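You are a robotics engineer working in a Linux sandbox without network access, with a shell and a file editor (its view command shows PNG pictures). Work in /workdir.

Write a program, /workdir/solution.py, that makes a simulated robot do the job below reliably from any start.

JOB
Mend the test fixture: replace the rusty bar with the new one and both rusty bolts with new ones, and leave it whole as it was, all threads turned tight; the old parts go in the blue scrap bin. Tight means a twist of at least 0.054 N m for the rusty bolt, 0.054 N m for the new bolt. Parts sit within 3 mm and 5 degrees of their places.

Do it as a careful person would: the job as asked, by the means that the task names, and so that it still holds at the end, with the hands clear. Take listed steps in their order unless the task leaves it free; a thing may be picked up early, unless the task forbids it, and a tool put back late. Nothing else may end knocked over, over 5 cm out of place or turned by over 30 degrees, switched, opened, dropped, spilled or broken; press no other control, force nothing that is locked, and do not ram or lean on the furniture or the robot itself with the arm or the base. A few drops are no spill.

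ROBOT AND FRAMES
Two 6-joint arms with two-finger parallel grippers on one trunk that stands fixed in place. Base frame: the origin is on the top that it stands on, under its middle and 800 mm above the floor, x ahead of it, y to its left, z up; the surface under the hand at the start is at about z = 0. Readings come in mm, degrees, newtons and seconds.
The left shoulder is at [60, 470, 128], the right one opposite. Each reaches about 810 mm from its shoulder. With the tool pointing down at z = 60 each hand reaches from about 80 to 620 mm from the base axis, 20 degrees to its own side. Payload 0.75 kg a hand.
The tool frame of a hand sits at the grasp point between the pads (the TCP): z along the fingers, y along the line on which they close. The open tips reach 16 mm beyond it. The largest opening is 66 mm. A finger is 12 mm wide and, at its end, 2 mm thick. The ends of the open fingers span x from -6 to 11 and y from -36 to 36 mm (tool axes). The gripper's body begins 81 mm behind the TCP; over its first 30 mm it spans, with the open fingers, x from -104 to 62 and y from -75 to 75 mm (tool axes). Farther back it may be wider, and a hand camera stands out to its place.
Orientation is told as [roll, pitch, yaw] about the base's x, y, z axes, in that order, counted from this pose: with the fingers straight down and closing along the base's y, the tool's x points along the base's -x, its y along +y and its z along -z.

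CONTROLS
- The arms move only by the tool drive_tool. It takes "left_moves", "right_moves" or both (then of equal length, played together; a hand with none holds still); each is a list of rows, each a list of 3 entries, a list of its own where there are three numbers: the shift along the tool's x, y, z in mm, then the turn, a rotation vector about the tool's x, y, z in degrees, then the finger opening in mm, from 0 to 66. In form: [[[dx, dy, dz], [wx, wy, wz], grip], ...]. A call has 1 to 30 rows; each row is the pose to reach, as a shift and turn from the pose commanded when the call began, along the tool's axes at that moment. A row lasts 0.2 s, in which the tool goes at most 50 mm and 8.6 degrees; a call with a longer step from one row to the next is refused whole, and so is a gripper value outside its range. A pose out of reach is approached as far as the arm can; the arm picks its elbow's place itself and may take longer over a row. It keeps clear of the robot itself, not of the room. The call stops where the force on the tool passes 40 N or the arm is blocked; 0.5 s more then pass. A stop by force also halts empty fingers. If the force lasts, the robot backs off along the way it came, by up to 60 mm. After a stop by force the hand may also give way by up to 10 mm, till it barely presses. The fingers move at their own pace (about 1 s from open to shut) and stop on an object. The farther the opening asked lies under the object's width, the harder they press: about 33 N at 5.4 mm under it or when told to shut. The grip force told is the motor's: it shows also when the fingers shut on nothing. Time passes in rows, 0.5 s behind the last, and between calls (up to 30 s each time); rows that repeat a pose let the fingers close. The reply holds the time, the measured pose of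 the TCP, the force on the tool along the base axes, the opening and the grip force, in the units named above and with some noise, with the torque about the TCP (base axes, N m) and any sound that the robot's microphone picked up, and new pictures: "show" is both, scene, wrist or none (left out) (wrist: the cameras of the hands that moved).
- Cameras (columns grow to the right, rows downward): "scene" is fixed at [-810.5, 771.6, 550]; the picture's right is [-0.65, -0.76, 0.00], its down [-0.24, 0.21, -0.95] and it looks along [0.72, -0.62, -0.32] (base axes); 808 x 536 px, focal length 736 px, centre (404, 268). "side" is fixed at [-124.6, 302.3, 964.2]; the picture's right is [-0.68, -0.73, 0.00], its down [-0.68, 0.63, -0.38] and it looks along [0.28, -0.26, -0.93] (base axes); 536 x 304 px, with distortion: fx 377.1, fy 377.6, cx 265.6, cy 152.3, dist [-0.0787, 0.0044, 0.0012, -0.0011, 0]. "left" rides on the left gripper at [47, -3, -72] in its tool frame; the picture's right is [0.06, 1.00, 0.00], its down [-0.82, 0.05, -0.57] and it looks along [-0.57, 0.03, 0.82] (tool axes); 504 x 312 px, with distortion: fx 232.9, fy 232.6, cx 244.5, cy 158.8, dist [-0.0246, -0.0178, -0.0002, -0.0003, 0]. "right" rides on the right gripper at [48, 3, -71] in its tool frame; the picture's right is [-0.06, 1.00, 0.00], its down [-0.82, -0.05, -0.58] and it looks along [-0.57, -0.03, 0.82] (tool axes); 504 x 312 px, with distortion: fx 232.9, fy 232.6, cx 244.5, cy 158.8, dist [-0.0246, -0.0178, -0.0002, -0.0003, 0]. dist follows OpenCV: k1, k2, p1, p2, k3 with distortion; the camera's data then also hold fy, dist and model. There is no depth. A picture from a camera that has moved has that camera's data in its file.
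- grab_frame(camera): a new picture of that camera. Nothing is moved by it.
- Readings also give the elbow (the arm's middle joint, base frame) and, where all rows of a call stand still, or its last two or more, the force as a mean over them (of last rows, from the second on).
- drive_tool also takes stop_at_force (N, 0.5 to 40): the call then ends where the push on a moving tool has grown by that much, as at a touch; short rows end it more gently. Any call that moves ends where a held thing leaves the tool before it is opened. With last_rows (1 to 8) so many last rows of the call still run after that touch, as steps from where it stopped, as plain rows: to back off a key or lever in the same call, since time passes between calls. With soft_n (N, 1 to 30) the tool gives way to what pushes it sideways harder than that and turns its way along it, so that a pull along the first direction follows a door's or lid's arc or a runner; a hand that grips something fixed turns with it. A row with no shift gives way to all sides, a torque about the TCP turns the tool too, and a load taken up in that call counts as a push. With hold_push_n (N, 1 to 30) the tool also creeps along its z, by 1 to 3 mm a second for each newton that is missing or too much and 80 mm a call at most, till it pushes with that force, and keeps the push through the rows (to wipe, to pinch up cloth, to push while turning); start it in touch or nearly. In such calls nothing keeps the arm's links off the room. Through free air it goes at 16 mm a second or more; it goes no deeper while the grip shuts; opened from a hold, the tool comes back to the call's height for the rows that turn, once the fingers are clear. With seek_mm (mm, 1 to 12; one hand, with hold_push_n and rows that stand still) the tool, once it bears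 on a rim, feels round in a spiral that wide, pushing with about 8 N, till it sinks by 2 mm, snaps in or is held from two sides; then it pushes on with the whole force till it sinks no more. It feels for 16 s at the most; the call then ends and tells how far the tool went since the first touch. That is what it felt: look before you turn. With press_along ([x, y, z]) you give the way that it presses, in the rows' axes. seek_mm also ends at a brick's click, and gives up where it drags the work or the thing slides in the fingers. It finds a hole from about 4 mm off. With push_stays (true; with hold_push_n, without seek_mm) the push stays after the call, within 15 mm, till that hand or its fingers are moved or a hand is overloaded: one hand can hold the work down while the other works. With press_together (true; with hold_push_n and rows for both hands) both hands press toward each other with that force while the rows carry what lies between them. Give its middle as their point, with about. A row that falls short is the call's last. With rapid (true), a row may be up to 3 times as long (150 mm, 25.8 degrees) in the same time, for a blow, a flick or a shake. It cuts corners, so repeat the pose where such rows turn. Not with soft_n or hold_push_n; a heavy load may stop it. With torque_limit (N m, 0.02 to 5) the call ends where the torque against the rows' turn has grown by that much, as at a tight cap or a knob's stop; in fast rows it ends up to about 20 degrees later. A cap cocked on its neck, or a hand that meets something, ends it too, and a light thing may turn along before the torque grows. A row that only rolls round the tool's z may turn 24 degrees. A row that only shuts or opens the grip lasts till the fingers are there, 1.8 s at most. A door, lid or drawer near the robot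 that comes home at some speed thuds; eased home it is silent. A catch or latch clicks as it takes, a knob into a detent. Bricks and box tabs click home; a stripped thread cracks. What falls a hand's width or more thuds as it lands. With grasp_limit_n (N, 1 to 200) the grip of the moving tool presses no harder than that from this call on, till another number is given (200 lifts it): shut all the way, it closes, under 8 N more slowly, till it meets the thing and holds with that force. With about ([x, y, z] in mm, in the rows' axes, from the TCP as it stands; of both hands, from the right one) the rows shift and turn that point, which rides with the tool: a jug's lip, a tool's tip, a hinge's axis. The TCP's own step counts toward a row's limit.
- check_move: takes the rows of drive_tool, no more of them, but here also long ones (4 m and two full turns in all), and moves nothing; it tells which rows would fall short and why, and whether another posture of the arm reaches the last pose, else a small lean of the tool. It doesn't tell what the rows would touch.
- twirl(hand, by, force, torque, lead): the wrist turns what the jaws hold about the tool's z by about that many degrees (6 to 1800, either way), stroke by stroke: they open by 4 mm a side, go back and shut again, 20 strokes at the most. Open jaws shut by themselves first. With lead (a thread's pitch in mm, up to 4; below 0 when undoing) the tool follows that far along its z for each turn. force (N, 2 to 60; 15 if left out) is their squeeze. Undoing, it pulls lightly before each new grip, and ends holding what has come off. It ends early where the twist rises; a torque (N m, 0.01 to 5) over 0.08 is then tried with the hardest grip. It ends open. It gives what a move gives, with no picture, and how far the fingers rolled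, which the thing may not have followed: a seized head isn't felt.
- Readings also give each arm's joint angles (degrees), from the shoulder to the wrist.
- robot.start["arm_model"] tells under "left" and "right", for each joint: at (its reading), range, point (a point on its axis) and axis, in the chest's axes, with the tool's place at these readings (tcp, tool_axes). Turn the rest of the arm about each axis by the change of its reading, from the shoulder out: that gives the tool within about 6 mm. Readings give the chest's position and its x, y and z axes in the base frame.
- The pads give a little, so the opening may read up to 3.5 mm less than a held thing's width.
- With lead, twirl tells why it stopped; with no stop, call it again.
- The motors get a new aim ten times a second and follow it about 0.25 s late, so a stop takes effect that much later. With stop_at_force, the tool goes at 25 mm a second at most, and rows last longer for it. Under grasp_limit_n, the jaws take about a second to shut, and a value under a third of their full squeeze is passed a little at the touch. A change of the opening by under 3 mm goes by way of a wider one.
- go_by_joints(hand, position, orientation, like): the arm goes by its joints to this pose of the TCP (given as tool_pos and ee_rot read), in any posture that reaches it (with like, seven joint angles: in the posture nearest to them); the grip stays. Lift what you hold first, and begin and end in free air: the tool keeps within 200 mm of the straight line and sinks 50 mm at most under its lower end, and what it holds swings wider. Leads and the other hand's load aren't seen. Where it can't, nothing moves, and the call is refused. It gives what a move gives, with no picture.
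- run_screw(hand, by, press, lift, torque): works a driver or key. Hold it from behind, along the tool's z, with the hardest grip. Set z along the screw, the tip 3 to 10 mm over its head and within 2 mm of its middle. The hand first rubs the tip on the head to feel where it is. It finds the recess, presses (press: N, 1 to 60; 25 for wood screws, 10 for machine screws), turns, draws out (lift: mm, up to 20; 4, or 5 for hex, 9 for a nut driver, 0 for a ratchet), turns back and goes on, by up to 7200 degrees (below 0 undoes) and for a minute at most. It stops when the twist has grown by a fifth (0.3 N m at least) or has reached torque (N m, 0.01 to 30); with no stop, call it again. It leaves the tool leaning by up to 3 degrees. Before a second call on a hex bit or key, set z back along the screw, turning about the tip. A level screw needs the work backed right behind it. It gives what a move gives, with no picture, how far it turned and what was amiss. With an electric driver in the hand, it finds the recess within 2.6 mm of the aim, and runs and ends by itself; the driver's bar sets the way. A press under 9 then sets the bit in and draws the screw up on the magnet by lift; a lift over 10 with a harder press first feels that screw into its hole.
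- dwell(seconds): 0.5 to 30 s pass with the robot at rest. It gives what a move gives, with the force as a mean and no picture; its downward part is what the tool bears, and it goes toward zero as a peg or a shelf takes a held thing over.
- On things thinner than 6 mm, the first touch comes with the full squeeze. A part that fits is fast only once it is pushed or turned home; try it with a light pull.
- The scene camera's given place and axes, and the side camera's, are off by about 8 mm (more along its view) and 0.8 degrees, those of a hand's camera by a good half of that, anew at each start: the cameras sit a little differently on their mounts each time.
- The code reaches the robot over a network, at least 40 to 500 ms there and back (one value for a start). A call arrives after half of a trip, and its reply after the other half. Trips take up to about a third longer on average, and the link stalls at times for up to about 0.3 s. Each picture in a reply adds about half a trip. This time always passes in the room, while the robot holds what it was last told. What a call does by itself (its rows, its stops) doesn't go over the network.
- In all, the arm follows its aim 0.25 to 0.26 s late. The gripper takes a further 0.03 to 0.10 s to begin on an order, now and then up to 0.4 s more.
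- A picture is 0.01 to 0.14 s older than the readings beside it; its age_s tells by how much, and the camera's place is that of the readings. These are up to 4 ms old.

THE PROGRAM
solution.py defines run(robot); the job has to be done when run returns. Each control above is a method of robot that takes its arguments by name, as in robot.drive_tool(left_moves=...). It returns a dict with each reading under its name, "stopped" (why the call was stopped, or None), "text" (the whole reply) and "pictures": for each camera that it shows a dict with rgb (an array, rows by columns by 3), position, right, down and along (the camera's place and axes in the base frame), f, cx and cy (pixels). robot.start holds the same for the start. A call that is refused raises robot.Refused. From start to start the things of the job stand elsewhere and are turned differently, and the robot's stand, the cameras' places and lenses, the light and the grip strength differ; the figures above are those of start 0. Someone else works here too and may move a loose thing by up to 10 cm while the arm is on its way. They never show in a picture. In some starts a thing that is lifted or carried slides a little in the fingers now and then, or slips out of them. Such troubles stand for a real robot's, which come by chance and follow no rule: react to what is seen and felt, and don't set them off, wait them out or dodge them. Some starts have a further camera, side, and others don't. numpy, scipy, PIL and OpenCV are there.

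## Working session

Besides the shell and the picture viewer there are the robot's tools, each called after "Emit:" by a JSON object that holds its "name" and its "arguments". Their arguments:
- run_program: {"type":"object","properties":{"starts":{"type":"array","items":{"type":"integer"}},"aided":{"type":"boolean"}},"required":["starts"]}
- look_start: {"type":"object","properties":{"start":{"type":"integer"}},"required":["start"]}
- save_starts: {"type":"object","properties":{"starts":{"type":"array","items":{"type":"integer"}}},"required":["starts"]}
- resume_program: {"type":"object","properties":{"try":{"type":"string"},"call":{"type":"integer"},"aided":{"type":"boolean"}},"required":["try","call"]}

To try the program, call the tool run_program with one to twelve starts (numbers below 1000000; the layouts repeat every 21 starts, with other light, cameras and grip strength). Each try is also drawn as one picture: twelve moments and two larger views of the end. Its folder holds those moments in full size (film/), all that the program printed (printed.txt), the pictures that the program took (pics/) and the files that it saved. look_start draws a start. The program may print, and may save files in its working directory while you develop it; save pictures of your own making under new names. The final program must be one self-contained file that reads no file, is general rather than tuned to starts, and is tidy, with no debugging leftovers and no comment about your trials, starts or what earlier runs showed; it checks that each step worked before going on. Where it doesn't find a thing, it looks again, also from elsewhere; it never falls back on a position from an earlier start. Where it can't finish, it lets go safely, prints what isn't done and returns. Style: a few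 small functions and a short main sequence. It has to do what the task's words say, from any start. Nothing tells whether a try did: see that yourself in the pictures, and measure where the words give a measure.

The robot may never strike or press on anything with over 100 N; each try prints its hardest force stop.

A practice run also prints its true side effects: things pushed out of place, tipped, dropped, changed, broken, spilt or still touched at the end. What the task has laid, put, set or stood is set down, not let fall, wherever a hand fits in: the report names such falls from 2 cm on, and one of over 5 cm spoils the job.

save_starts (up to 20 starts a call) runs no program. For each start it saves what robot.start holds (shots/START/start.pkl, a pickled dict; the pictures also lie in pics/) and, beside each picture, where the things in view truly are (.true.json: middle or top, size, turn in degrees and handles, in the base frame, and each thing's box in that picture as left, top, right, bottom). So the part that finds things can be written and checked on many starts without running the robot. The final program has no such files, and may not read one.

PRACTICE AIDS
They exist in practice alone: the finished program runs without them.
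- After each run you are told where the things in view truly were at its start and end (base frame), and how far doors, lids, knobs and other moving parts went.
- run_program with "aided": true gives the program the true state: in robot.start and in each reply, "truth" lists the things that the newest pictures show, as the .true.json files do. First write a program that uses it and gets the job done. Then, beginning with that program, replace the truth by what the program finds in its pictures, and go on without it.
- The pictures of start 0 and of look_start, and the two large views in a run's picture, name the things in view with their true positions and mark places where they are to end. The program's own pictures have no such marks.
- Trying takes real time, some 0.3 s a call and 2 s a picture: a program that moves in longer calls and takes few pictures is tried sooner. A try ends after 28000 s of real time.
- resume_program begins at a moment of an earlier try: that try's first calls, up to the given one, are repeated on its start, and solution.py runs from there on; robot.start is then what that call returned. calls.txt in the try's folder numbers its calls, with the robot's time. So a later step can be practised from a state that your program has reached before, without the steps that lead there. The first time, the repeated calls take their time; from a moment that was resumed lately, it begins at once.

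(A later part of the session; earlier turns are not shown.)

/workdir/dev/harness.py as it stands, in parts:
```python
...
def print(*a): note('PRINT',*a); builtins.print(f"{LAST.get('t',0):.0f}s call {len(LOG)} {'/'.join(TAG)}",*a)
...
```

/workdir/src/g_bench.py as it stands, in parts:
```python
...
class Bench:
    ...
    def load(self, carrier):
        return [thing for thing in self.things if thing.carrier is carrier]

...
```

```bash
cd /workdir; grep -n "insert\|Trouble\|screw" runs/031_start107/out.txt | cut -c1-150 | head -50; awk '$2>=225 && $2<=385' runs/031_start107/out.txt | cut -c1-200
```

```text
9:  44.0   22 > unscrew rusty bolt
53: 259.1  107 > unscrew rusty bolt
136: 566.9  245 > insert new bolt -28
158: 621.4  272 > insert new bolt 28
179: 670.1  297 > screw new bolt -28
180: 670.1  297 > insert new bolt -28
186: 706.0  317 PRINT Trouble: the new bolt is not in its hole.
192: 757.2  342 > screw new bolt -28
193: 757.2  342 > insert new bolt -28
202: 793.5  349 PRINT Trouble: something is in the way.
207: 843.3  374 > screw new bolt -28
208: 843.3  374 > insert new bolt -28
216: 869.9  381 PRINT Trouble: something is in the way.
221: 928.0  407 > screw new bolt -28
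222: 928.0  407 > insert new bolt -28
232: 965.1  417 PRINT Trouble: stopped in row 6 (right hand): the force on the tool passed its limit at 43 N (the readings are from after the stop); t
238:1016.7  442 > screw new bolt -28
239:1016.7  442 > insert new bolt -28
248:1042.2  449 PRINT Trouble: stopped in row 4 (right hand): the force on the tool passed its limit at 52 N (the readings are from after the stop); t
254:1100.1  475 > screw new bolt -28
255:1100.1  475 > insert new bolt -28
265:1124.8  482 PRINT Trouble: stopped in row 5 (right hand): the force on the tool passed its limit at 46 N (the readings are from after the stop); t
271:1174.0  507 > screw new bolt -28
272:1174.0  507 > insert new bolt -28
282:1204.8  516 PRINT Trouble: stopped in row 5 (right hand): the force on the tool passed its limit at 46 N (the readings are from after the stop); t
288:1261.7  542 > screw new bolt -28
289:1261.7  542 > insert new bolt -28
299:1293.2  552 PRINT Trouble: something is in the way.
 521.5  225     go [-0.7  2.5 -2.   0.3  0.2 -0.2] F [ 0.   1.7 -4.7] Tz -0.07 op 25.3
 521.5  225 > lay_bar new bar
 528.9  227     go [ 0.6 -0.4 -4.3  0.4 -0.1 -0.2] F [ 0.8 -2.7 -2.6] Tz -0.06 op 25.3
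 530.8  229     fit38 new bar 0.77/102/1.5 d [-0.3  0.5 -1.4] at [162.6 -46.1  96.6] 180 8.6 rel [ 4.7 -0.3 10.7] 25.6
 530.8  229     fit39 test fixture 0.84/60/2.5 d [ 2.1  2.2 -2.1] at [122.1 -68.6   0. ] 2 0.0
 541.1  234     settle 4 [-0.8  0.2  0.4 -0.1 -0.  -0.2]
 543.2  235     go [-0.5 -1.3  4.9 -0.5  0.  -0.1] F [ 0.   2.6 -0.1] Tz 0.01 op 25.3
 545.0  236     go [ 0.4 -0.8  0.4 -0.1 -0.1  0. ] F [ 0.2 -1.4 -3.4] Tz 0.04 op 25.3
 547.7  237     go [-7.4 -1.7 -0.6 -0.   0.1 -0.6] F [-0.9 -3.1 -4. ] Tz 0.03 op 25.3
 551.4  238     go [-3.  -1.3  1.1 -0.   0.1 -0.3] F [ 0.5 -1.1  0. ] Tz -0.02 op 25.3
 554.6  240     go [ 0.4 -2.3  4.8 -0.6 -0.1 -0.1] F [-0.1  0.9 -1. ] Tz 0.01 op 40.5
 554.6  240 > inspect left
 557.2  242     fit40 test fixture 0.88/159/0.6 d [ 0.  -1.6 -0.5] at [122.2 -68.6   0. ] 1 0.0
 557.2  242     fit41 new bar 0.76/135/1.6 d [ 0.3  0.6 -2.3] at [122.5 -67.7  65.2] 2 1.1 rel [ 0.3  0.9 65.2] [ 0.9 -0.6  0.2]
 557.2  242 > inspect right
 566.9  245     fit42 test fixture 0.80/138/0.6 d [ 0.2 -0.4  0.5] at [122.1 -68.2   0. ] 1 0.0
 566.9  245     fit43 new bar 0.83/133/4.2 d [-0.2 -3.   1.4] at [122.5 -69.   62.2] 1 0.5 rel [ 0.3 -0.8 62.2] [-0.3 -0.5  0.3]
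 566.9  245     foot [ 0.4 -0.8 -0.8] [-0.7 -1.  -0.5 -0.8] [] []
 566.9  245 > insert new bolt -28
 566.9  245 > pick new bolt
 566.9  245     plan left -60 25 
 579.0  249     fit44 new bolt 0.86/49/1.6 d [-3.9 -2.7  1.2] at [217.6 213.9  36.7] 1 0.1
 579.0  249     plan left -59 25 
 585.9  253     fit45 new bolt 0.82/45/0.9 d [ 0.   0.1 -1.5] at [217.1 215.2  36.9] 1 0.1
 590.0  255     settle 1 [-0.7  0.8 -0.   0.1  0.2 -0.2]
 590.0  255 > take left new bolt 35
 593.7  257     go [-0.2 -0.6  0.2 -0.1 -0.  -0.1] F [ 0.9 -0.9 -0.3] Tz 0.0 op 16.0
 593.7  258     fit46 new bolt 0.74/36/1.2 d [-0.1  0.6 -0. ] at [216.9 214.   72.8] -0 1.1 rel [ 2.5 -0.  11.1] 24.8
 602.2  262     poor47 new bolt 0.73/33/5.7
 602.2  262     fit48 new bolt 0.68/33/1.6 d [ 0.2 -2.6  4.5] at [124.2 -99.9 124.2] -30 3.6 rel [ 2.   0.2 16.3] 21.4
 602.2  262     fit49 test fixture 0.68/118/1.8 d [ 0.6  1.7 -0.9] at [123.4 -69.4   0. ] 1 0.0
 602.2  262     fit50 new bar 0.77/53/0.1 d [0.  0.1 0.1] at [123.4 -69.5  63. ] 1 0.0 rel [ 0.  -0.1 63. ] [ 0.  -0.   0.1]
 602.2  262 > find_hole new bolt
 604.9  264     fit51 new bolt 0.64/34/1.5 d [ 0.   0.1 -0.7] at [125.1 -96.5 122.3] -30 1.2 rel [ 2.3  0.2 15.7] 22.5
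 604.9  264     fit52 test fixture 0.67/119/1.1 d [-0.1 -1.  -1.1] at [123.5 -69.5   0. ] 1 0.0
 604.9  264     fit53 new bar 0.66/52/0.3 d [0.  0.  0.1] at [123.5 -69.6  63. ] 1 0.0 rel [ 0.1 -0.2 63. ] [-0.  -0.   0.1]
 612.5  268     settle 4 [ 0.   1.6  0.9  0.1 -0.3 -0.3]
 614.8  269     go [-0.3 -1.2  2.4 -0.5 -0.1 -0.1] F [ 1.7 -5.8  2.6] Tz -0.04 op 16.0
 617.3  270     go [ 0.2 -6.5 19.8 -3.  -0.2  0.1] F [ 1.5 -5.  11.1] Tz 0.02 op 16.0
 621.4  272     go [ 0.3  0.3  1.5 -0.3 -0.  -0. ] F [-0.3 -2.8 -0.4] Tz 0.0 op 28.9
 621.4  272 > insert new bolt 28
 621.4  272 > pick new bolt
 621.4  272     plan right 75 25 
 635.0  277     fit54 new bolt 0.85/49/1.7 d [ 2.7 -3.   1.9] at [ 229.  -135.3   36.9] 11 0.1
 635.0  277     plan right 71 25 
 641.9  281     fit55 new bolt 0.89/44/0.7 d [-0.1  0.4 -1.3] at [ 228.5 -136.3   37. ] 12 0.2
 645.9  283     settle 1 [-0.6 -0.1  0.4 -0.1 -0.  -0.1]
 645.9  283 > take right new bolt 35
 649.9  285     go [ 0.9  1.6  0.9  0.3  0.1 -0. ] F [ 1.6 -0.6 -0.7] Tz -0.05 op 16.0
 649.9  286     fit56 new bolt 0.88/35/0.9 d [-0.1 -0.4  0.6] at [ 229.1 -133.7   72.7] 13 0.9 rel [ 3.9 -0.1 12.2] 25.7
 657.0  290     fit57 new bolt 0.81/31/0.9 d [ 0.  -0.1 -0.1] at [123.2 -41.1 130. ] 30 0.8 rel [ 4.  -0.1 12.2] 25.1
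 657.0  290     fit58 test fixture 0.80/111/1.3 d [-0.4  1.5  1.4] at [123.9 -69.8   0. ] 0 0.0
 657.0  290     fit59 new bar 0.90/54/0.2 d [-0.1  0.   0. ] at [124.  -69.8  63. ] 1 0.0 rel [ 0.1  0.  63. ] [-0.  -0.   0.1]
 657.0  290 > find_hole new bolt
 659.6  292     fit60 new bolt 0.85/34/0.9 d [ 0.   0.  -0.3] at [123.  -41.3 120.7] 31 0.4 rel [ 4.1 -0.1 11.9] 25.6
 659.6  292     fit61 test fixture 0.77/99/0.6 d [0.2 0.1 0.3] at [123.9 -69.9   0. ] 0 0.0
 659.6  292     fit62 new bar 0.79/44/0.1 d [-0.  0.  0.] at [124.  -69.8  63. ] 1 0.0 rel [ 0.1  0.1 63. ] [-0.  -0.   0.2]
 662.2  293     settle 1 [-0.1 -0.4 -0.6 -0.  -0.   0.2]
 664.4  294     go [-0.   1.2  0.9  0.1  0.   0.1] F [ 0.9  1.3 -0.1] Tz 0.02 op 16.0
 666.9  295     go [ 0.2  0.4  1.8  0.1 -0.1  0.1] F [-1.1 -2.5 -1.6] Tz 0.0 op 16.0
 670.1  297     go [-0.4  1.9  1.7  0.1 -0.2 -0.3] F [0.8 2.2 0.9] Tz 0.02 op 28.8
 670.1  297 > screw new bolt -28
 670.1  297 > insert new bolt -28
 670.1  297 > inspect right
 674.6  300     fit63 test fixture 0.73/222/1.2 d [ 0.5 -0.4 -1.4] at [124.2 -69.7   0. ] 0 0.0
 677.1  302     fit64 test fixture 0.63/208/1.0 d [0.3 0.  0. ] at [124.5 -70.    0. ] 1 0.0
 681.9  304     settle 1 [ 0.1 -0.4 -0.2 -0.2 -0.1  0.2]
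 691.1  309     settle 1 [ 0.5  0.6 -0.2 -0.1  0.2 -0.1]
 706.0  317 PRINT Trouble: the new bolt is not in its hole.
 706.0  317 > withdraw
 710.6  320 > survey
 729.8  331     fixture 0.45 0.59 0.59 0.63* 0.23 0.63 0.61 0.59* 0.55* 0.54* 0.45 at [131.5 -77.3  -0. ] -1 0.0 [ 0.2 -1.   0.1 -2.  -1.4  0.2]
 757.2  342     fixture 0.87 0.27 0.87* 0.87 0.52 0.86 0.86* 0.87 0.70* 0.56* 0.40 at [132.4 -75.4  -0. ] -1 0.0 [-0.7 -0.5 -0.3 -0.6  0.2 -2.6]
 757.2  342     located new bolt at [ 140.  -176.5    8.5] -48 84.0
 757.2  342 > screw new bolt -28
 757.2  342 > insert new bolt -28
 757.2  342 > pick new bolt
 757.2  342     plan right 52 0 RELAY [ 194.  -220.    37.5]
 784.5  345     fit87 new bolt 0.57/60/2.1 d [ 4.3  3.7 -1.9] at [ 137.7 -175.3    9.5] -54 80.5
 784.5  345     plan right 48 3 RELAY [ 194.  -223.    37.5]
 789.1  347     poor88 new bolt 0.44/60/2.3
 789.1  347     fit88 new bolt 0.44/60/2.3 d [2.1 1.2 1.1] at [ 137.4 -173.4    9.3] -54 74.5
 793.5  349     go [-2.2  0.2  8.8  0.9 -0.4  1.2] F [ -4.  -18.9  30.4] Tz 0.34 op 32.8
 793.5  349     settle 1 [-2.2  0.2  8.8  0.9 -0.4  1.2]
 793.5  349 PRINT Trouble: something is in the way.
 793.5  349 > withdraw
 799.0  352 > survey
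 817.5  363     fixture 0.64 0.20 0.65 0.66 0.31 0.66* 0.66 0.64* 0.62* 0.59* 0.59* at [131.1 -74.6  -0. ] -0 0.0 [-0.1 -0.9  0.3 -1.4 -1.1 -0.2]
 843.3  374     fixture 0.85 0.34 0.85 0.91 0.34 0.91* 0.91 0.83* 0.81* 0.62* 0.49 at [132.3 -74.5  -0. ] -0 0.0 [-0.3 -0.1 -0.  -0.5 -0.3 -2.8]
 843.3  374 > screw new bolt -28
 843.3  374 > insert new bolt -28
 843.3  374 > pick new bolt
 843.3  374     plan right -131 10 RELAY [ 194.  -196.     8.5]
 860.9  377     fit111 new bolt 0.53/46/1.5 d [-1.4  0.2 -1.9] at [ 136.4 -172.2    9.7] -59 72.9
 860.9  377     plan right -131 11 RELAY [ 194.  -197.5    8.5]
 865.7  379     fit112 new bolt 0.60/47/2.8 d [-2.8 -1.2 -5.9] at [ 136.3 -170.9   12. ] -58 72.9
 869.9  381     go [-0.7 -0.6  6.5  0.3 -0.1  0.3] F [ -4.  -18.9  27.9] Tz 0.12 op 30.9
 869.9  381     settle 1 [-0.7 -0.6  6.5  0.3 -0.1  0.3]
 869.9  381 PRINT Trouble: something is in the way.
 869.9  381 > withdraw
 876.3  384 > survey
```

View /workdir/runs/031_start107/film.png

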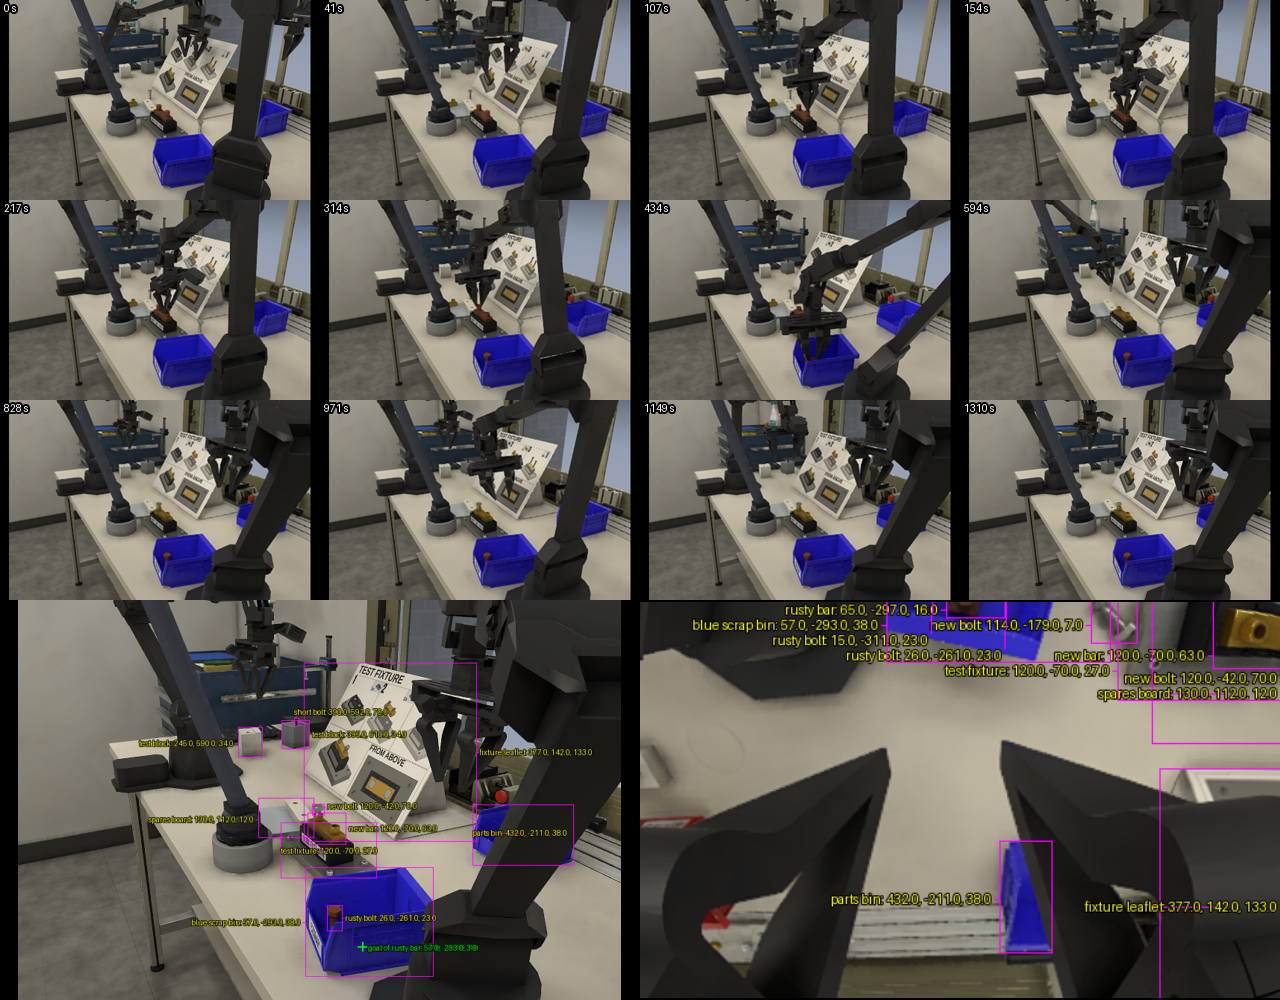

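```bash
cd /workdir/dev; python fv.py 031_start107 3 1.2 48,51,52,87,88,112; awk '$2>=385' ../runs/031_start107/out.txt | grep -v "fixture 0\.\|> " | cut -c1-160
```

```text
 928.0  407     plan right -130 23 RELAY [ 194.  -209.5   37.5]
 946.6  410     fit135 new bolt 0.55/46/2.7 d [-7.2 -1.3 -1.5] at [ 132.2 -165.3   12.2] -51 79.9
 946.6  410     plan right 49 4 RELAY [ 194.  -197.5    8.5]
 961.3  415     poor136 new bolt 0.37/62/3.1
 961.3  415     fit136 new bolt 0.37/62/3.1 d [-3.3 -2.4  0.6] at [ 133.6 -166.3   11.8] -68 74.9
 965.1  417   ! ['pick'] ['stopped in row 6 (right hand): the force on the tool passed its limit at 43 N (the readings are from after the stop); the commanded p
 965.1  417     go [-3.2  1.2 16.5  1.3  1.4  1. ] F [-0.5 -1.1  5.1] Tz -0.01 op 32.8
 965.1  417     settle 1 [-3.2  1.2 16.5  1.3  1.4  1. ]
 965.1  417 PRINT Trouble: stopped in row 6 (right hand): the force on the tool passed its limit at 43 N (the readings are from after the stop); the commanded p
 970.6  420     go [ 0.9 -0.2  4.5  1.7  0.3 -0.2] F [ 0.4  0.3 -1.5] Tz 0.0 op 38.4
1016.7  442     plan right -131 9 RELAY [ 194.  -200.5    8.5]
1033.9  445     fit159 new bolt 0.78/44/2.0 d [ 0.7 -2.2  0.4] at [ 136.3 -166.2   11.5] -52 81.5
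1033.9  445     plan right -131 2 RELAY [ 194.  -202.     8.5]
1038.7  447     fit160 new bolt 0.81/44/1.0 d [-1.9 -0.3  0.4] at [ 135.  -165.    11.1] -49 83.6
1042.2  449   ! ['pick'] ['stopped in row 4 (right hand): the force on the tool passed its limit at 52 N (the readings are from after the stop); the commanded p
1042.2  449     go [ 1.4 -0.2 16.   0.6 -0.7 -0. ] F [ 0.4 -3.4  0.7] Tz -0.03 op 34.5
1042.2  449     settle 1 [ 1.4 -0.2 16.   0.6 -0.7 -0. ]
1042.2  449 PRINT Trouble: stopped in row 4 (right hand): the force on the tool passed its limit at 52 N (the readings are from after the stop); the commanded p
1047.8  452     go [ 0.9  1.5  5.1  1.1 -0.3 -0.2] F [0.1 3.7 0.5] Tz 0.01 op 40.6
1100.1  475     plan right 50 0 RELAY [ 194.  -199.     8.5]
1116.0  478     fit183 new bolt 0.55/58/2.3 d [-3.2 -1.7 -3.3] at [ 134.4 -167.8   11.6] -57 75.9
1116.0  478     plan right 50 8 RELAY [ 194.  -197.5    8.5]
1120.7  480     poor184 new bolt 0.41/59/1.5
1120.7  480     fit184 new bolt 0.41/59/1.5 d [ 0.7  0.7 -0.4] at [ 134.  -167.5   12. ] -69 70.9
1124.8  482   ! ['pick'] ['stopped in row 5 (right hand): the force on the tool passed its limit at 46 N (the readings are from after the stop); the commanded p
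1124.8  482     go [-1.   1.4 12.2  0.4  1.2  1.1] F [-0.1 -3.8  3.8] Tz 0.14 op 32.7
1124.8  482     settle 1 [-1.   1.4 12.2  0.4  1.2  1.1]
1124.8  482 PRINT Trouble: stopped in row 5 (right hand): the force on the tool passed its limit at 46 N (the readings are from after the stop); the commanded p
1130.3  485     go [-0.5 -0.6  5.6  1.1 -0.1 -0.5] F [ 0.5  0.  -1.2] Tz 0.06 op 39.0
1174.0  507     plan right -130 21 RELAY [ 194.  -209.5   37.5]
1190.9  510     poor207 new bolt 0.41/48/2.8
1190.9  510     fit207 new bolt 0.41/48/2.8 d [-7.1 -4.4 -4.5] at [ 137.1 -164.    12. ] -65 70.4
1190.9  510     plan right -130 14 RELAY [ 194.  -199.     8.5]
1201.0  514     fit208 new bolt 0.56/43/3.2 d [-4.8  5.   3.1] at [ 131.3 -164.9   11.7] -75 65.9
1204.8  516   ! ['pick'] ['stopped in row 5 (right hand): the force on the tool passed its limit at 46 N (the readings are from after the stop); the commanded p
1204.8  516     go [ 2.2  2.2 12.5  0.4  0.2  0.5] F [ 0.9 -1.9  2.6] Tz 0.1 op 32.6
1204.8  516     settle 1 [ 2.2  2.2 12.5  0.4  0.2  0.5]
1204.8  516 PRINT Trouble: stopped in row 5 (right hand): the force on the tool passed its limit at 46 N (the readings are from after the stop); the commanded p
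1211.0  519     go [-1.2  1.3  6.1  1.1 -0.3  0.1] F [-0.1  2.   0.8] Tz -0.05 op 39.2
1261.7  542     plan right 47 18 RELAY [ 194.  -196.     8.5]
1274.1  545     poor231 new bolt 0.49/61/2.3
1274.1  545     fit231 new bolt 0.49/61/2.3 d [-3.5  4.9  0.4] at [ 135.6 -165.1   14.1] -81 64.2
1274.1  545     plan right -131 14 RELAY [ 194.  -211.    37.5]
1289.1  550     poor232 new bolt 0.48/31/2.8
1289.1  550     fit232 new bolt 0.48/31/2.8 d [-2.1  7.6  3.2] at [ 132.4 -165.3   15.6] -84 64.7
1293.2  552     go [2.7 0.7 8.7 0.8 0.1 0.3] F [-0.3 -9.1 21.6] Tz 0.05 op 31.7
1293.2  552     settle 1 [2.7 0.7 8.7 0.8 0.1 0.3]
1293.2  552 PRINT Trouble: something is in the way.
1310.3  558 PRINT Not done: tightening new bolt 1, tightening new bolt 2.
1310.3  558 cpu 231Traceback (most recent call last):
  File "/workdir/dev/fv.py", line 17, in <module>
    run=sys.argv[1]; st,L=logof(run); F=pickle.load(open(f'/workdir/runs/{run}/fits.pkl','rb')); Z=int(sys.argv[3])
                                                                                                   ~~~^^^^^^^^^^^^^
ValueError: invalid literal for int() with base 10: '1.2'
```

View /workdir/tmp/m.png

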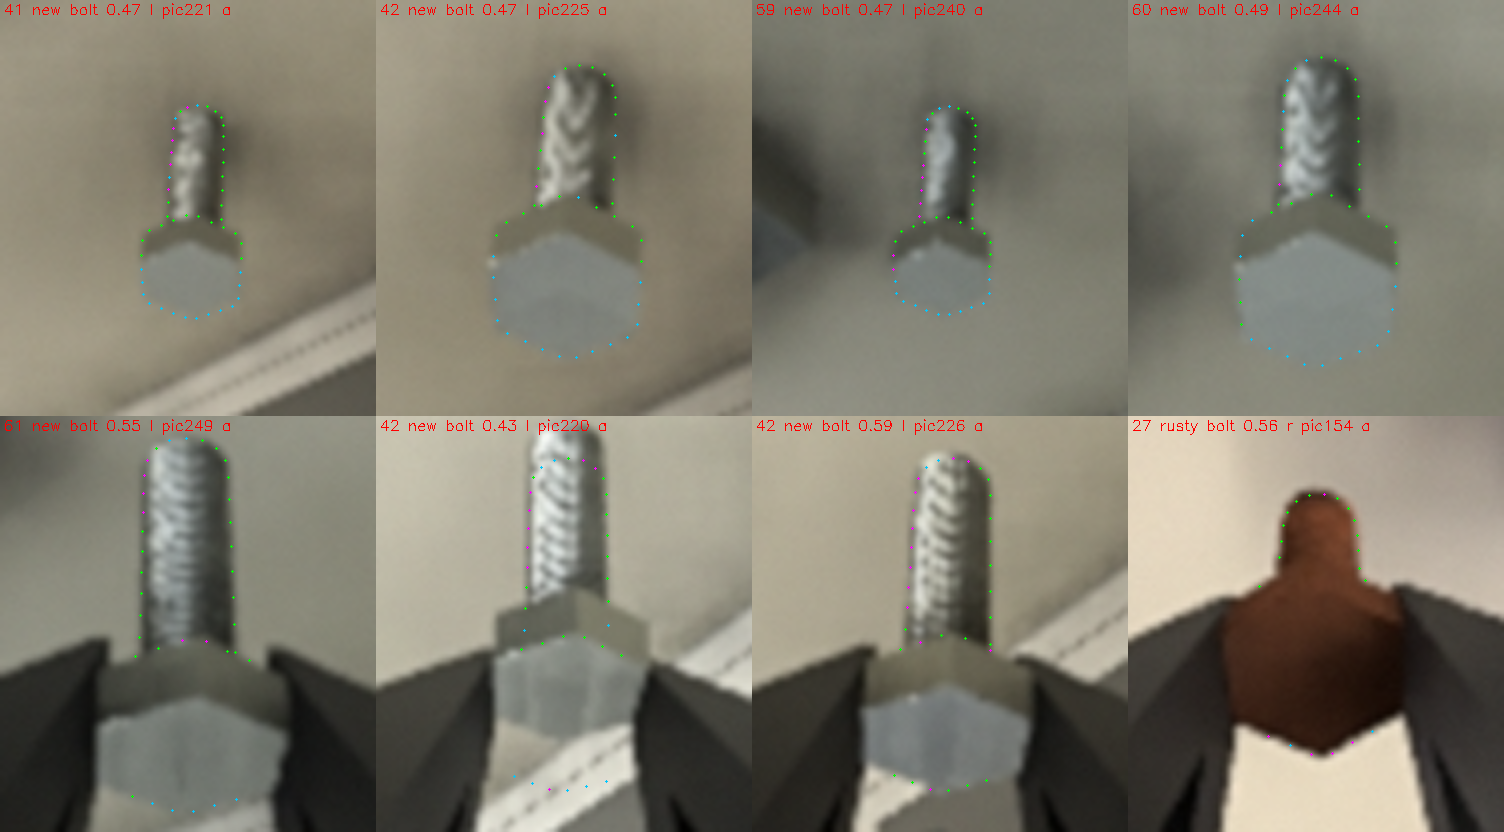

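```bash
cd /workdir/dev; cat fv.py; python fv.py 031_start107 4 3 46,48,51,87,88,112,160,232
```

```text
"""fv.py RUN COLS Z k,k,... [b] : overlays of fits (b: also the guess before)"""
from lab import *
def fitview(run,L,F,k):
    r=F[k]; o=L[r['pic']][3]; own=SimpleNamespace(white=r['white'])
    v=View(o['pictures'][r['side']],own,lambda c:np.eye(4)); v.clear=np.unpackbits(r['clear']).reshape(v.clear.shape)
    return r,v,[Solid(*s) for s in r['solids']],[Solid(*s) for s in r['among']]
def fitimg(run,L,F,k,Z=3,which='after',R=(84,70)):
    r,v,S,A=fitview(run,L,F,k); o=Outline(S,v,r[which],A).snap(2)
    u=o.u[o.seen] if o.seen.any() else np.array([[252,156.]]); c=((u.min(0)+u.max(0))/2).round().astype(int)
    x0=int(np.clip(c[0]-R[0],0,504-2*R[0])); y0=int(np.clip(c[1]-R[1],0,312-2*R[1]))
    return draw(v,o,Z,(x0,y0,x0+2*R[0],y0+2*R[1]),f"{k} {r['name']} {r['share']:.2f} {r['side'][0]} pic{r['pic']} {which[0]}")
def refit(run,L,F,k,solids,spread,shifts,among=None,cam='before'):
    r,v,S,A=fitview(run,L,F,k); B=Belief(); own=Body('arm',[],np.eye(4),None); own.white=r['white']; B.add(own,np.zeros(6))
    v.owner=own; v.place=lambda c:r[cam]; t=B.add(Body('t',[],np.eye(4),None),spread)
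    f=B.fit(t,v,solids or S,A if among is None else among,shifts); return f,v,inv(f.pose)@r[cam],A
if __name__=='__main__':
    run=sys.argv[1]; st,L=logof(run); F=pickle.load(open(f'/workdir/runs/{run}/fits.pkl','rb')); Z=int(sys.argv[3])
    R=(252,156) if Z==1 else (126,100) if Z==2 else (84,70) if Z==3 else (252//Z,210//Z)
    show([fitimg(run,L,F,int(k),Z,w,R) for k in sys.argv[4].split(',') for w in (('before','after') if 'b' in sys.argv[5:] else ('after',))],int(sys.argv[2]))
```

View /workdir/tmp/m.png

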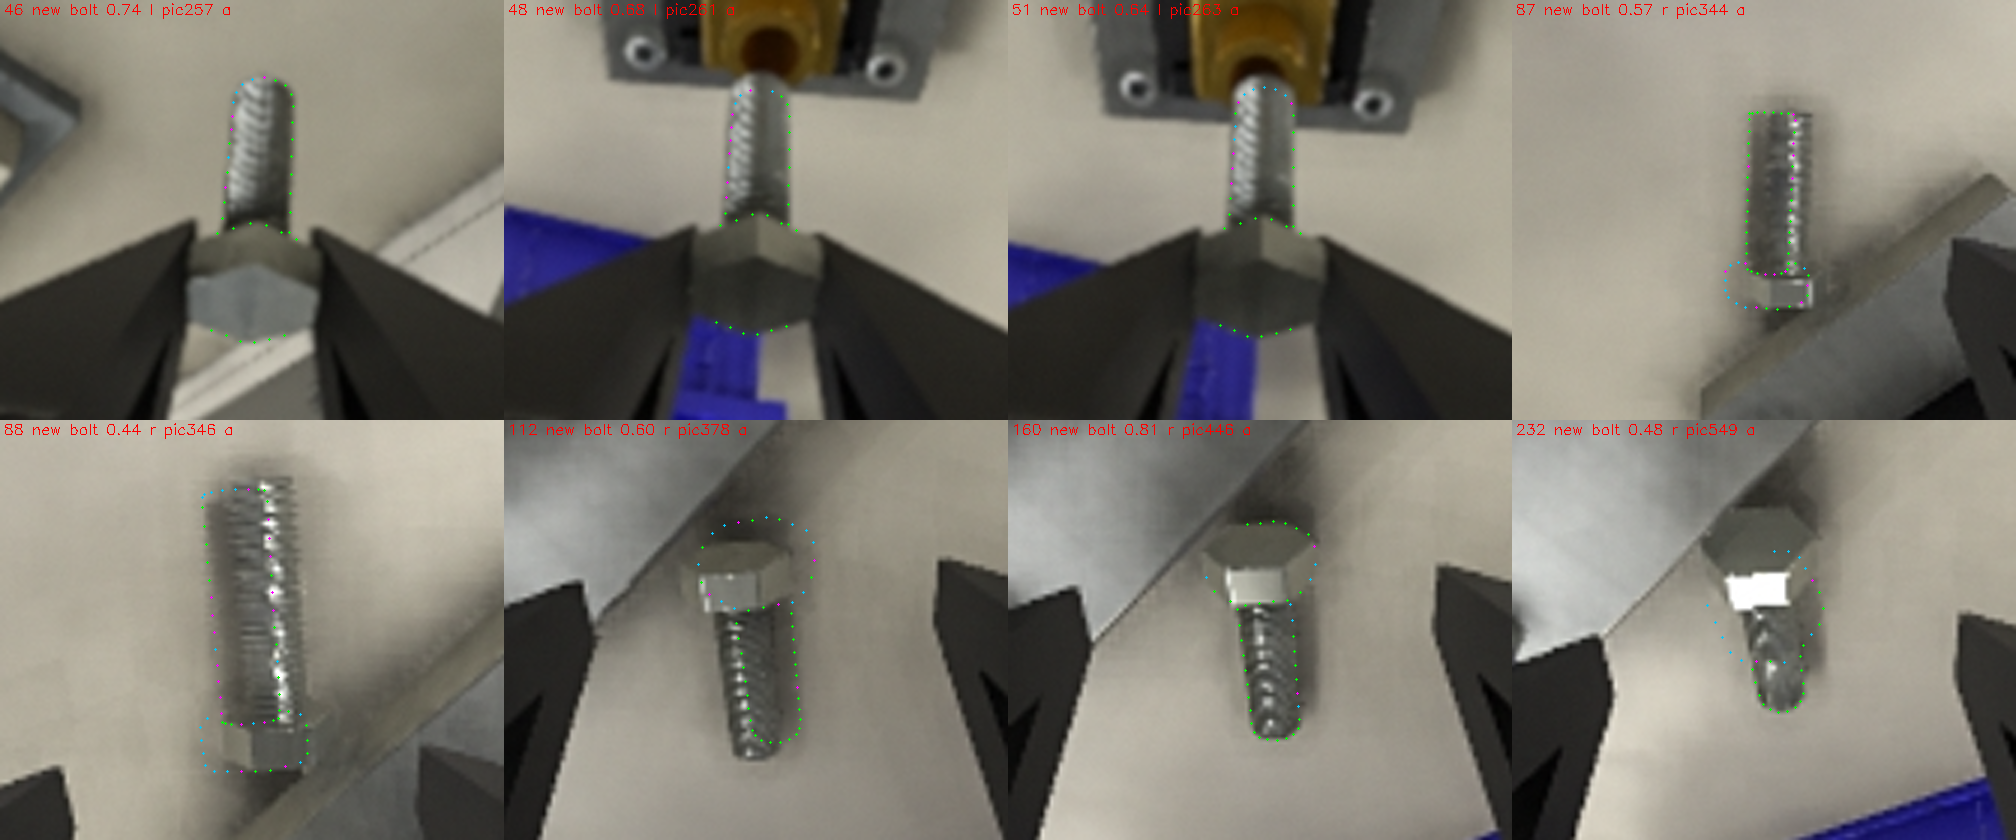

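```bash
cd /workdir; awk '$2>=205 && $2<=385' runs/031_start102/out.txt | grep -v "fixture 0\.[0-9]* \|test fixture" | cut -c1-160; echo; awk '$2>=185 && $2<=205' runs/031_start105/out.txt | cut -c1-160
```

```text
 473.7  206 > fit_bar new bar
 473.7  206 > pick new bar
 473.7  206     plan left -98 0 
 491.0  211     fit36 new bar 0.75/137/1.5 d [-0.4 -1.   3.1] at [ 84.3 203.3  19.2] -9 3.3
 491.0  211     plan left -99 3 
 498.2  215     fit37 new bar 0.89/118/2.0 d [-0.4 -0.5 -3.8] at [ 84.2 204.8  21.3] -9 1.1
 502.4  217     go [ 0.6  0.4  5.3 -0.3 -0.1  0.4] F [-1.5 10.9 16.7] Tz 0.09 op 41.7
 502.4  217     settle 1 [ 0.6  0.4  5.3 -0.3 -0.1  0.4]
 502.4  217 PRINT Trouble: something is in the way.
 502.4  217 > withdraw
 508.2  220 > fit_bar new bar
 508.2  220 > pick new bar
 508.2  220     plan left -9 1 RELAY [194.  318.5  13. ]
 517.4  223     fit38 new bar 0.89/136/2.5 d [-7.3  0.2  1.6] at [ 84.4 202.2  20.1] -9 1.2
 517.4  223     plan left -9 1 RELAY [194.  324.5  13. ]
 526.4  227     fit39 new bar 0.76/127/2.8 d [ 0.9  1.2 -1.7] at [ 84.4 202.5  21.3] -8 7.6
 530.7  229     settle 1 [-0.7 -0.3 -0.7  0.1  0.1 -0.2]
 530.7  229 > take left new bar 35
 534.2  231     go [-0.9  0.1 -2.9  0.5  0.2 -0.1] F [ 0.1 -3.2 -3.2] Tz 0.03 op 16.4
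 534.2  232     poor40 new bar 0.88/85/6.1
 534.2  232     fit41 new bar 0.88/85/4.4 d [-1.6 -1.5 -1.3] at [ 81.5 200.9  53.6] -8 1.2 rel [ 5.2 26.3 19.8] 6.6
 534.2  232 > set_down new bar
 543.4  235     go [-0.1  0.4 -0.4  0.2  0.   0.3] F [-0.4  1.3 -2.1] Tz 0.03 op 16.4
 545.3  236     go [-0.1 -0.1  0.3 -0.   0.  -0.1] F [-1.6  3.6 -2.4] Tz 0.01 op 16.4
 548.5  238     go [ 0.7 -1.8  1.9 -0.2 -0.2  0.1] F [-1.1  0.3 -0.7] Tz 0.04 op 22.4
 550.5  239 > pick new bar
 550.5  239     plan left -135 0 
 558.9  242     fit42 new bar 0.86/138/1.6 d [ 1.3 -4.2  1.5] at [194.8 324.7  12.2] -45 2.1
 558.9  242     plan left -135 2 
 562.5  244     fit43 new bar 0.75/120/1.5 d [ 0.2  0.6 -2.6] at [195.4 325.4  14.2] -45 1.2
 568.2  247     settle 2 [-0.9  0.7 -0.3  0.1  0.2  0. ]
 568.2  247 > take left new bar 35
 572.0  249     go [-0.4  0.5 -1.2  0.1  0.   0. ] F [ 0.7  0.2 -3. ] Tz -0.02 op 25.5
 572.0  249 > lay_bar new bar
 580.0  253     poor44 new bar 0.50/111/5.0
 580.0  253     poor45 new bar 0.39/120/2.3
 580.0  253 PRINT Trouble: the new bar is not seen in the fingers.
 580.0  253 > withdraw
 583.1  254     go [ 0.8 -1.3 -6.   0.6  0.1  0.1] F [ 3.5 -7.5 -1.5] Tz 0.0 op 25.5
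 584.3  255 > survey
 620.2  277 > fit_bar new bar
 620.2  277 > lay_bar new bar
 637.0  281     poor57 new bar 0.49/114/3.4
 637.0  281     poor58 new bar 0.40/122/1.8
 637.0  281 PRINT Trouble: the new bar is not seen in the fingers.
 637.0  281 > withdraw
 641.1  283 > set_down new bar
 650.8  286     go [-0.4  0.1 -0.5  0.   0.2 -0. ] F [ 2.  -0.6 -2.2] Tz -0.03 op 25.5
 652.6  287     go [ 0.   0.   1.3 -0.   0.2 -0.3] F [0.6 0.3 5.7] Tz -0.02 op 25.5
 655.8  289     go [-0.4 -0.5  0.4 -0.2 -0.3  0.2] F [-2.7  2.6 -1.6] Tz 0.01 op 31.5
 657.8  290 > survey
 698.5  312 > fit_bar new bar
 698.5  312 > pick new bar
 698.5  312     plan left -45 0 
 715.5  316     fit81 new bar 0.84/137/2.6 d [1.2 2.  4.8] at [196.3 324.9  10.9] 44 2.7
 715.5  316     plan left -46 3 
 723.0  320     fit82 new bar 0.75/120/2.4 d [-0.7  0.6 -4.3] at [194.7 325.5  13.8] 44 0.9
 727.1  322     settle 1 [-0.4 -0.  -0.5  0.1 -0.2 -0.2]
 727.1  322 > take left new bar 35
 731.0  324     go [-0.1  0.6 -1.3  0.2  0.3  0.1] F [ 1.  -1.3 -5.1] Tz -0.03 op 25.4
 731.0  324 > lay_bar new bar
 738.7  328     poor83 new bar 0.39/107/2.7
 738.7  328     poor84 new bar 0.39/123/2.5
 738.7  328 PRINT Trouble: the new bar is not seen in the fingers.
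 738.7  328 > withdraw
 741.7  329     go [-0.3  0.  -4.4  0.5  0.  -0.1] F [ 1.2 -4.  -2.6] Tz -0.01 op 25.4
 742.8  330 > set_down new bar
 752.5  333     go [-0.6  0.3 -0.   0.1  0.1  0.2] F [ 0.   1.1 -3.8] Tz 0.05 op 25.4
 754.7  334     go [-0.  -0.   1.1 -0.  -0.  -0. ] F [ 0.3  0.3 -0.4] Tz 0.03 op 25.4
 757.9  336     go [ 0.3 -1.7  1.4 -0.2 -0.  -0. ] F [ 1.1 -0.8 -2.8] Tz -0.01 op 31.5
 759.9  337 > survey
 801.0  359 > fit_bar new bar
 801.0  359 > pick new bar
 801.0  359     plan left -45 12 
 818.3  363     fit107 new bar 0.91/135/1.6 d [-1.4  0.6  3. ] at [194.7 237.4  11.7] 45 1.5
 818.3  363     plan left -45 13 
 825.9  367     fit108 new bar 0.86/115/1.4 d [-0.6 -0.3 -2.8] at [193.  237.9  13. ] 45 2.0
 829.9  369     settle 1 [-0.5 -1.   0.6  0.   0.  -0. ]
 829.9  369 > take left new bar 35
 833.6  371     go [-1.1  1.9 -1.7  0.1  0.2  0.1] F [-1.6  1.8 -3.6] Tz 0.03 op 25.5
 833.6  371 > lay_bar new bar
 841.0  375     fit109 new bar 0.60/102/4.8 d [-1.4  0.3  1.1] at [162.8  56.2  95.3] -2 9.7 rel [ 3.8 -1.3 13.2] 10.7
 851.0  380     settle 4 [-0.   0.5 -0.6  0.1 -0.  -0. ]
 853.0  381     go [-0.2 -0.4  1.5 -0.1 -0.1 -0. ] F [-0.3  2.   0.4] Tz -0.03 op 25.5
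 854.9  382     go [-0.6 -0.5 -0.3 -0.2 -0.  -0.2] F [-0.3 -1.8 -2.7] Tz 0.01 op 25.5
 857.7  383     go [-9.  -5.   2.2 -0.6  0.4 -0.8] F [-2.3 -7.5 -3.5] Tz -0.03 op 25.5
 862.2  384     go [-5.5 -4.2  2.9 -0.9  0.1 -0.7] F [-1.  -4.4 -2.4] Tz 0.06 op 25.5

 388.1  185     stroke 4 [-0.1 -0.6  0.6] [16.1, 16.1] [-0. -0.  0.] 0.0
 395.1  188     stroke 3 [-0.1  0.2  1.2] [16.1, 16.1] [1. 1. 0.] 0.02
 395.1  188 > comes_out right rusty bolt
 399.9  190     settle 1 [ 0.5  0.1 -0.6 -0.2  0.1  0.1]
 404.7  192     go [ 0.3  0.3  0.7  0.2  0.  -0.5] F [ 0.8  4.8 -0.3] Tz -0.07 op 16.4
 404.7  192 < comes_out True
 404.7  192 > take right rusty bolt 50
 407.5  194   ! ['take'] ['stopped in row 4 (right hand): the held thing left the tool; the commanded pose is now the measured one']
 407.5  194     go [ -1.9   1.4 -29.7   0.4  -0.    0.5] F [0.1 3.3 2. ] Tz -0.02 op 0.1
 407.5  194 PRINT Trouble: stopped in row 4 (right hand): the held thing left the tool; the commanded pose is now the measured one.
 407.5  194 > withdraw
 410.3  196 > scrap rusty bolt
 410.3  196 > unscrew rusty bolt
 410.3  196 > inspect right
 412.2  198     fit30 test fixture 0.88/244/2.3 d [ 0.9 -1.4  0.6] at [117.9 -20.5   0. ] -1 0.0
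 416.3  201     fit31 test fixture 0.72/134/2.4 d [ 0.6 -1.3 -2.1] at [117.3 -21.2   0. ] -0 0.0
 420.1  203     settle 1 [-0.5 -0.3  0.8 -0.2 -0.   0. ]
```

```bash
cd /workdir; awk '($2>=385 && $2<=475)|| ($2>=545 && $2<=600)' runs/031_start104/out.txt | cut -c1-160
```

```text
 733.3  386     settle 1 [ 0.2 -0.3  0.1 -0.  -0.   0.1]
 737.2  388     stroke 4 [-0.4  1.4  0.2] [16.7, 16.6] [ 0.  2. -1.] 0.01
 743.8  391     stroke 3 [-0.1  0.5 -0. ] [16.0, 16.0] [ 0.  3. -0.] -0.01
 750.4  394     stroke 3 [-0.2  0.5 -0.3] [16.4, 16.4] [ 1.  4. -0.] -0.03
 757.5  397     stroke 3 [ 0.1  0.9 -0.3] [16.1, 16.3] [-0. -3. -2.] 0.0
 764.6  400     stroke 3 [ 0.8 -0.5 -1. ] [16.0, 16.0] [ 0. -0.  1.] -0.01
 771.2  403     stroke 3 [-0.   0.4 -1. ] [16.0, 16.0] [0. 2. 0.] 0.04
 778.6  406     stroke 3 [-0.1  0.4 -0.8] [16.2, 16.2] [ 0.  3. -0.] 0.02
 785.4  409     stroke 3 [-0.2  1.  -0.9] [16.3, 16.0] [ 1.  6. -1.] 0.07
 791.9  412   ! ['stroke'] ['stopped in row 8 (right hand): the torque grew by the amount asked; the commanded pose is now the measured one']
 791.9  412     stroke 3 [-5.  -0.8 -1.1] [16.3, 16.5] [-0. -3.  2.] -0.05
 794.4  414     go [ 3.4  1.9  9.7  1.6 -0.2  0. ] F [-0.8 -2.8 -1.9] Tz -0.02 op 30.5
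 801.8  418     fit66 test fixture 0.62/194/1.6 d [-0.9  2.4  1.8] at [119.4  34.8   0. ] 1 0.0
 807.2  421     settle 2 [-0.3 -0.7  0.   0.2 -0.1 -0. ]
 815.1  426     settle 1 [ 0.7 -0.3  1.3 -0.1 -0.1 -0.2]
 826.2  433     gauge 19 rise 4.3 finger 19.8 Fmax 2.2 T[]
 826.2  433     poor67 new bolt 0.85/24/5.8
 826.2  433 > wrench right new bolt 105 -80 0.13
 832.7  437     settle 4 [0.1 0.1 1.  0.1 0.1 0.1]
 834.0  438     feel [-0.8  0.2] 16.0
 835.2  439   ! ['wrench'] ['stopped in row 3 (right hand): the torque grew by the amount asked; the commanded pose is now the measured one']
 835.2  439     go [-2.3  4.9  1.3  0.2 -0.3 74.8] F [-0.9 -3.5  0.6] Tz 0.15 op 16.1
 836.3  440 < wrench True
 836.3  440 > wrench right new bolt 105 -80 0.13
 842.1  444     settle 4 [ 0.3  1.7  2.8  0.5  0.  -0.6]
 843.6  445 PRINT Trouble: the fingers have not closed on the bolt's head.
 843.6  445 > withdraw
 846.8  447     go [-0.4 -0.4  7.3  0.9 -0.1 -0.1] F [2.5 6.6 2.7] Tz 0.04 op 0.0
 846.8  447 > screw new bolt -28
 846.8  447 > insert new bolt -28
 846.8  447 > inspect right
 848.8  449     fit68 test fixture 0.79/222/0.7 d [-2.9 -2.2 -0.9] at [118.6  34.9   0. ] 1 0.0
 850.8  451     fit69 test fixture 0.62/198/2.1 d [1.5 2.  0.7] at [118.7  35.4   0. ] 2 0.0
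 856.2  454     settle 2 [ 0.2  0.  -0.6  0.2 -0.1  0.1]
 870.5  463     settle 3 [-0.3 -0.8  1.1 -0.1 -0.1 -0. ]
 881.8  470     gauge 21 rise -0.0 finger 17.2 Fmax 3.2 T[]
 881.8  470 > wrench right new bolt 105 -80 0.13
 888.0  474     settle 4 [-0.1  1.2 -0.6  0.2  0.1 -0.1]
 889.1  475     feel [-0.6  0.1] 16.1
1015.6  545     go [ 0.6  3.2  6.9  1.4 -0.2  0. ] F [1.9 9.9 2.2] Tz 0.0 op 30.5
1023.1  549     fit74 test fixture 0.77/116/1.8 d [-2.  -0.5 -0.3] at [117.3  33.9  -0. ] 1 0.0
1029.8  553     settle 3 [0.6 0.4 1.3 0.  0.  0. ]
1041.1  560     settle 1 [-0.1 -0.  -0.1 -0.2  0.   0. ]
1048.8  565     gauge 20 rise 6.0 finger 16.9 Fmax 3.8 T[]
1048.8  565 > wrench right new bolt 105 -80 0.13
1055.8  569     settle 4 [ 0.  -0.8  1.5  0.  -0.1  0.1]
1056.9  570     feel [-0.3 -0.3] 16.6
1058.0  571   ! ['wrench'] ['stopped in row 3 (right hand): the torque grew by the amount asked; the commanded pose is now the measured one']
1058.0  571     go [-4.5 -0.7  1.7 -0.2 -0.1 79.1] F [ 0.  -1.8  0.7] Tz 0.09 op 16.7
1059.0  572 < wrench True
1059.0  572 > wrench right new bolt 105 -80 0.13
1065.2  576     settle 4 [-0.   1.2  7.4  0.9  0.  -0.1]
1066.4  577 PRINT Trouble: the fingers have not closed on the bolt's head.
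1066.4  577 > withdraw
1069.4  579     go [ 0.2  0.6  4.3  0.4 -0.   0. ] F [0.7 6.5 2.2] Tz -0.01 op 0.0
1069.4  579 > screw new bolt 28
1069.4  579 > insert new bolt 28
1069.4  579 > inspect right
1072.0  581     fit76 test fixture 0.81/219/1.1 d [-2.4  3.1  1.3] at [116.8  33.8   0. ] 1 0.0
1076.0  584     fit77 test fixture 0.79/111/2.0 d [ 1.9 -2.2 -1.5] at [117.   32.6   0. ] 2 0.0
1080.1  586     settle 1 [-0.6  0.6 -1.   0.1  0.  -0.2]
1089.7  592     settle 1 [-0.3 -0.8  0.8 -0.2  0.  -0.1]
1099.2  598     gauge 17 rise -0.2 finger 16.8 Fmax 3.5 T[]
1099.2  598 > wrench right new bolt 105 -80 0.13
```

```bash
cd /workdir/dev; python fv.py 031_start102 4 2 44,45,83,109 b; python - <<'E'
import pickle,numpy as np
np.set_printoptions(suppress=True,precision=1,linewidth=200)
s,L=pickle.load(open('/workdir/runs/031_start104/log.pkl','rb'))
for i in list(range(434,446))+list(range(565,578)):
    n,tag,k,o=L[i]
    if n=='drive_tool':
        r=k['right_moves']; print(i,tag.split('/')[-1],len(r),np.array(r[-1][0]),np.array(r[-1][1]),r[-1][2],'|',o['right_tool_pos'],o['right_ee_rot'],o['right_contact_force'],o['right_opening'],np.array(o['right_joint angles'])[[0,1,3,4,5,6]],(o['stopped'] or '')[-70:-50])
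E
```

```text
434 wrench 4 [ 0.1 -0.   0.2] [0. 0. 0.] 30.0 | [123.1, 12.1, 99.2] [0.4, -1.1, 80.5] [-1.4, -1.4, -1.1] 30.1 [82.4 27.3 75.9  0.3 75.8  1.8] 
435 wrench 4 [ 0.3 -0.   0.3] [0.  0.1 0. ] 30.0 | [123.5, 11.4, 99.1] [0.3, -0.9, 80.5] [-0.6, -4.7, -2.2] 30.1 [82.4 27.3 75.9  0.3 75.9  1.8] 
436 wrench 4 [-0.2  0.  -0. ] [-0. -0. -0.] 30.0 | [123.1, 10.8, 98.3] [0.4, -0.8, 80.8] [0.6, -0.7, -0.9] 30.1 [82.4 27.3 76.1  0.4 75.9  1.5] 
437 wrench 1 [ 0.  0. -0.] [ 0.  0. -0.] 0.0 | [122.2, 11.2, 98.3] [0.4, -0.8, 80.8] [-0.3, -0.8, 0.1] 16.0 [82.5 27.3 76.   0.4 75.9  1.5] 
438 wrench 17 [ 3.9 -2.8  0.5] [ 0.1  0.1 80. ] 0.0 | [123.0, 11.7, 98.6] [0.3, -1.0, 75.4] [-0.9, -3.5, 0.6] 16.1 [82.5 27.3 76.   0.2 75.7  7. ] e grew by the amount
439 wrench 1 [-0. -0.  0.] [ 0. -0. -0.] 30.0 | [122.8, 12.0, 98.5] [0.4, -1.1, 75.3] [0.8, 4.8, 1.3] 30.3 [82.5 27.3 76.   0.2 75.6  7.1] 
440 wrench 4 [-1.3  0.6 -9.1] [-0.2 -1.  -5.2] 30.0 | [122.1, 10.5, 98.7] [0.5, -0.5, 80.0] [0.4, 0.7, -4.2] 30.3 [82.5 27.3 76.   0.4 76.2  2.3] 
441 wrench 4 [-0.4  0.   0.6] [0. 0. 0.] 30.0 | [122.3, 12.7, 102.0] [0.5, -1.1, 80.0] [-0.7, -1.7, -3.4] 30.3 [82.5 27.3 75.4  0.4 76.3  2.3] 
442 wrench 4 [ 0.1 -0.   0.5] [0.  0.1 0. ] 30.0 | [122.3, 12.6, 101.8] [0.5, -1.1, 80.0] [1.0, 5.8, -1.0] 30.3 [82.5 27.3 75.5  0.4 76.3  2.3] 
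443 wrench 4 [ 0.5 -0.   0.8] [0.  0.1 0. ] 30.0 | [122.5, 12.6, 100.0] [0.5, -1.2, 80.0] [0.4, 4.0, -1.7] 30.3 [82.5 27.2 75.8  0.4 75.8  2.3] 
444 wrench 1 [0. 0. 0.] [ 0.  0. -0.] 0.0 | [124.0, 12.2, 100.6] [0.3, -1.2, 79.9] [0.6, 6.7, -0.3] 0.0 [82.4 27.2 75.8  0.3 75.8  2.3] Traceback (most recent call last):
  File "<stdin>", line 7, in <module>
KeyError: 'right_moves'
```

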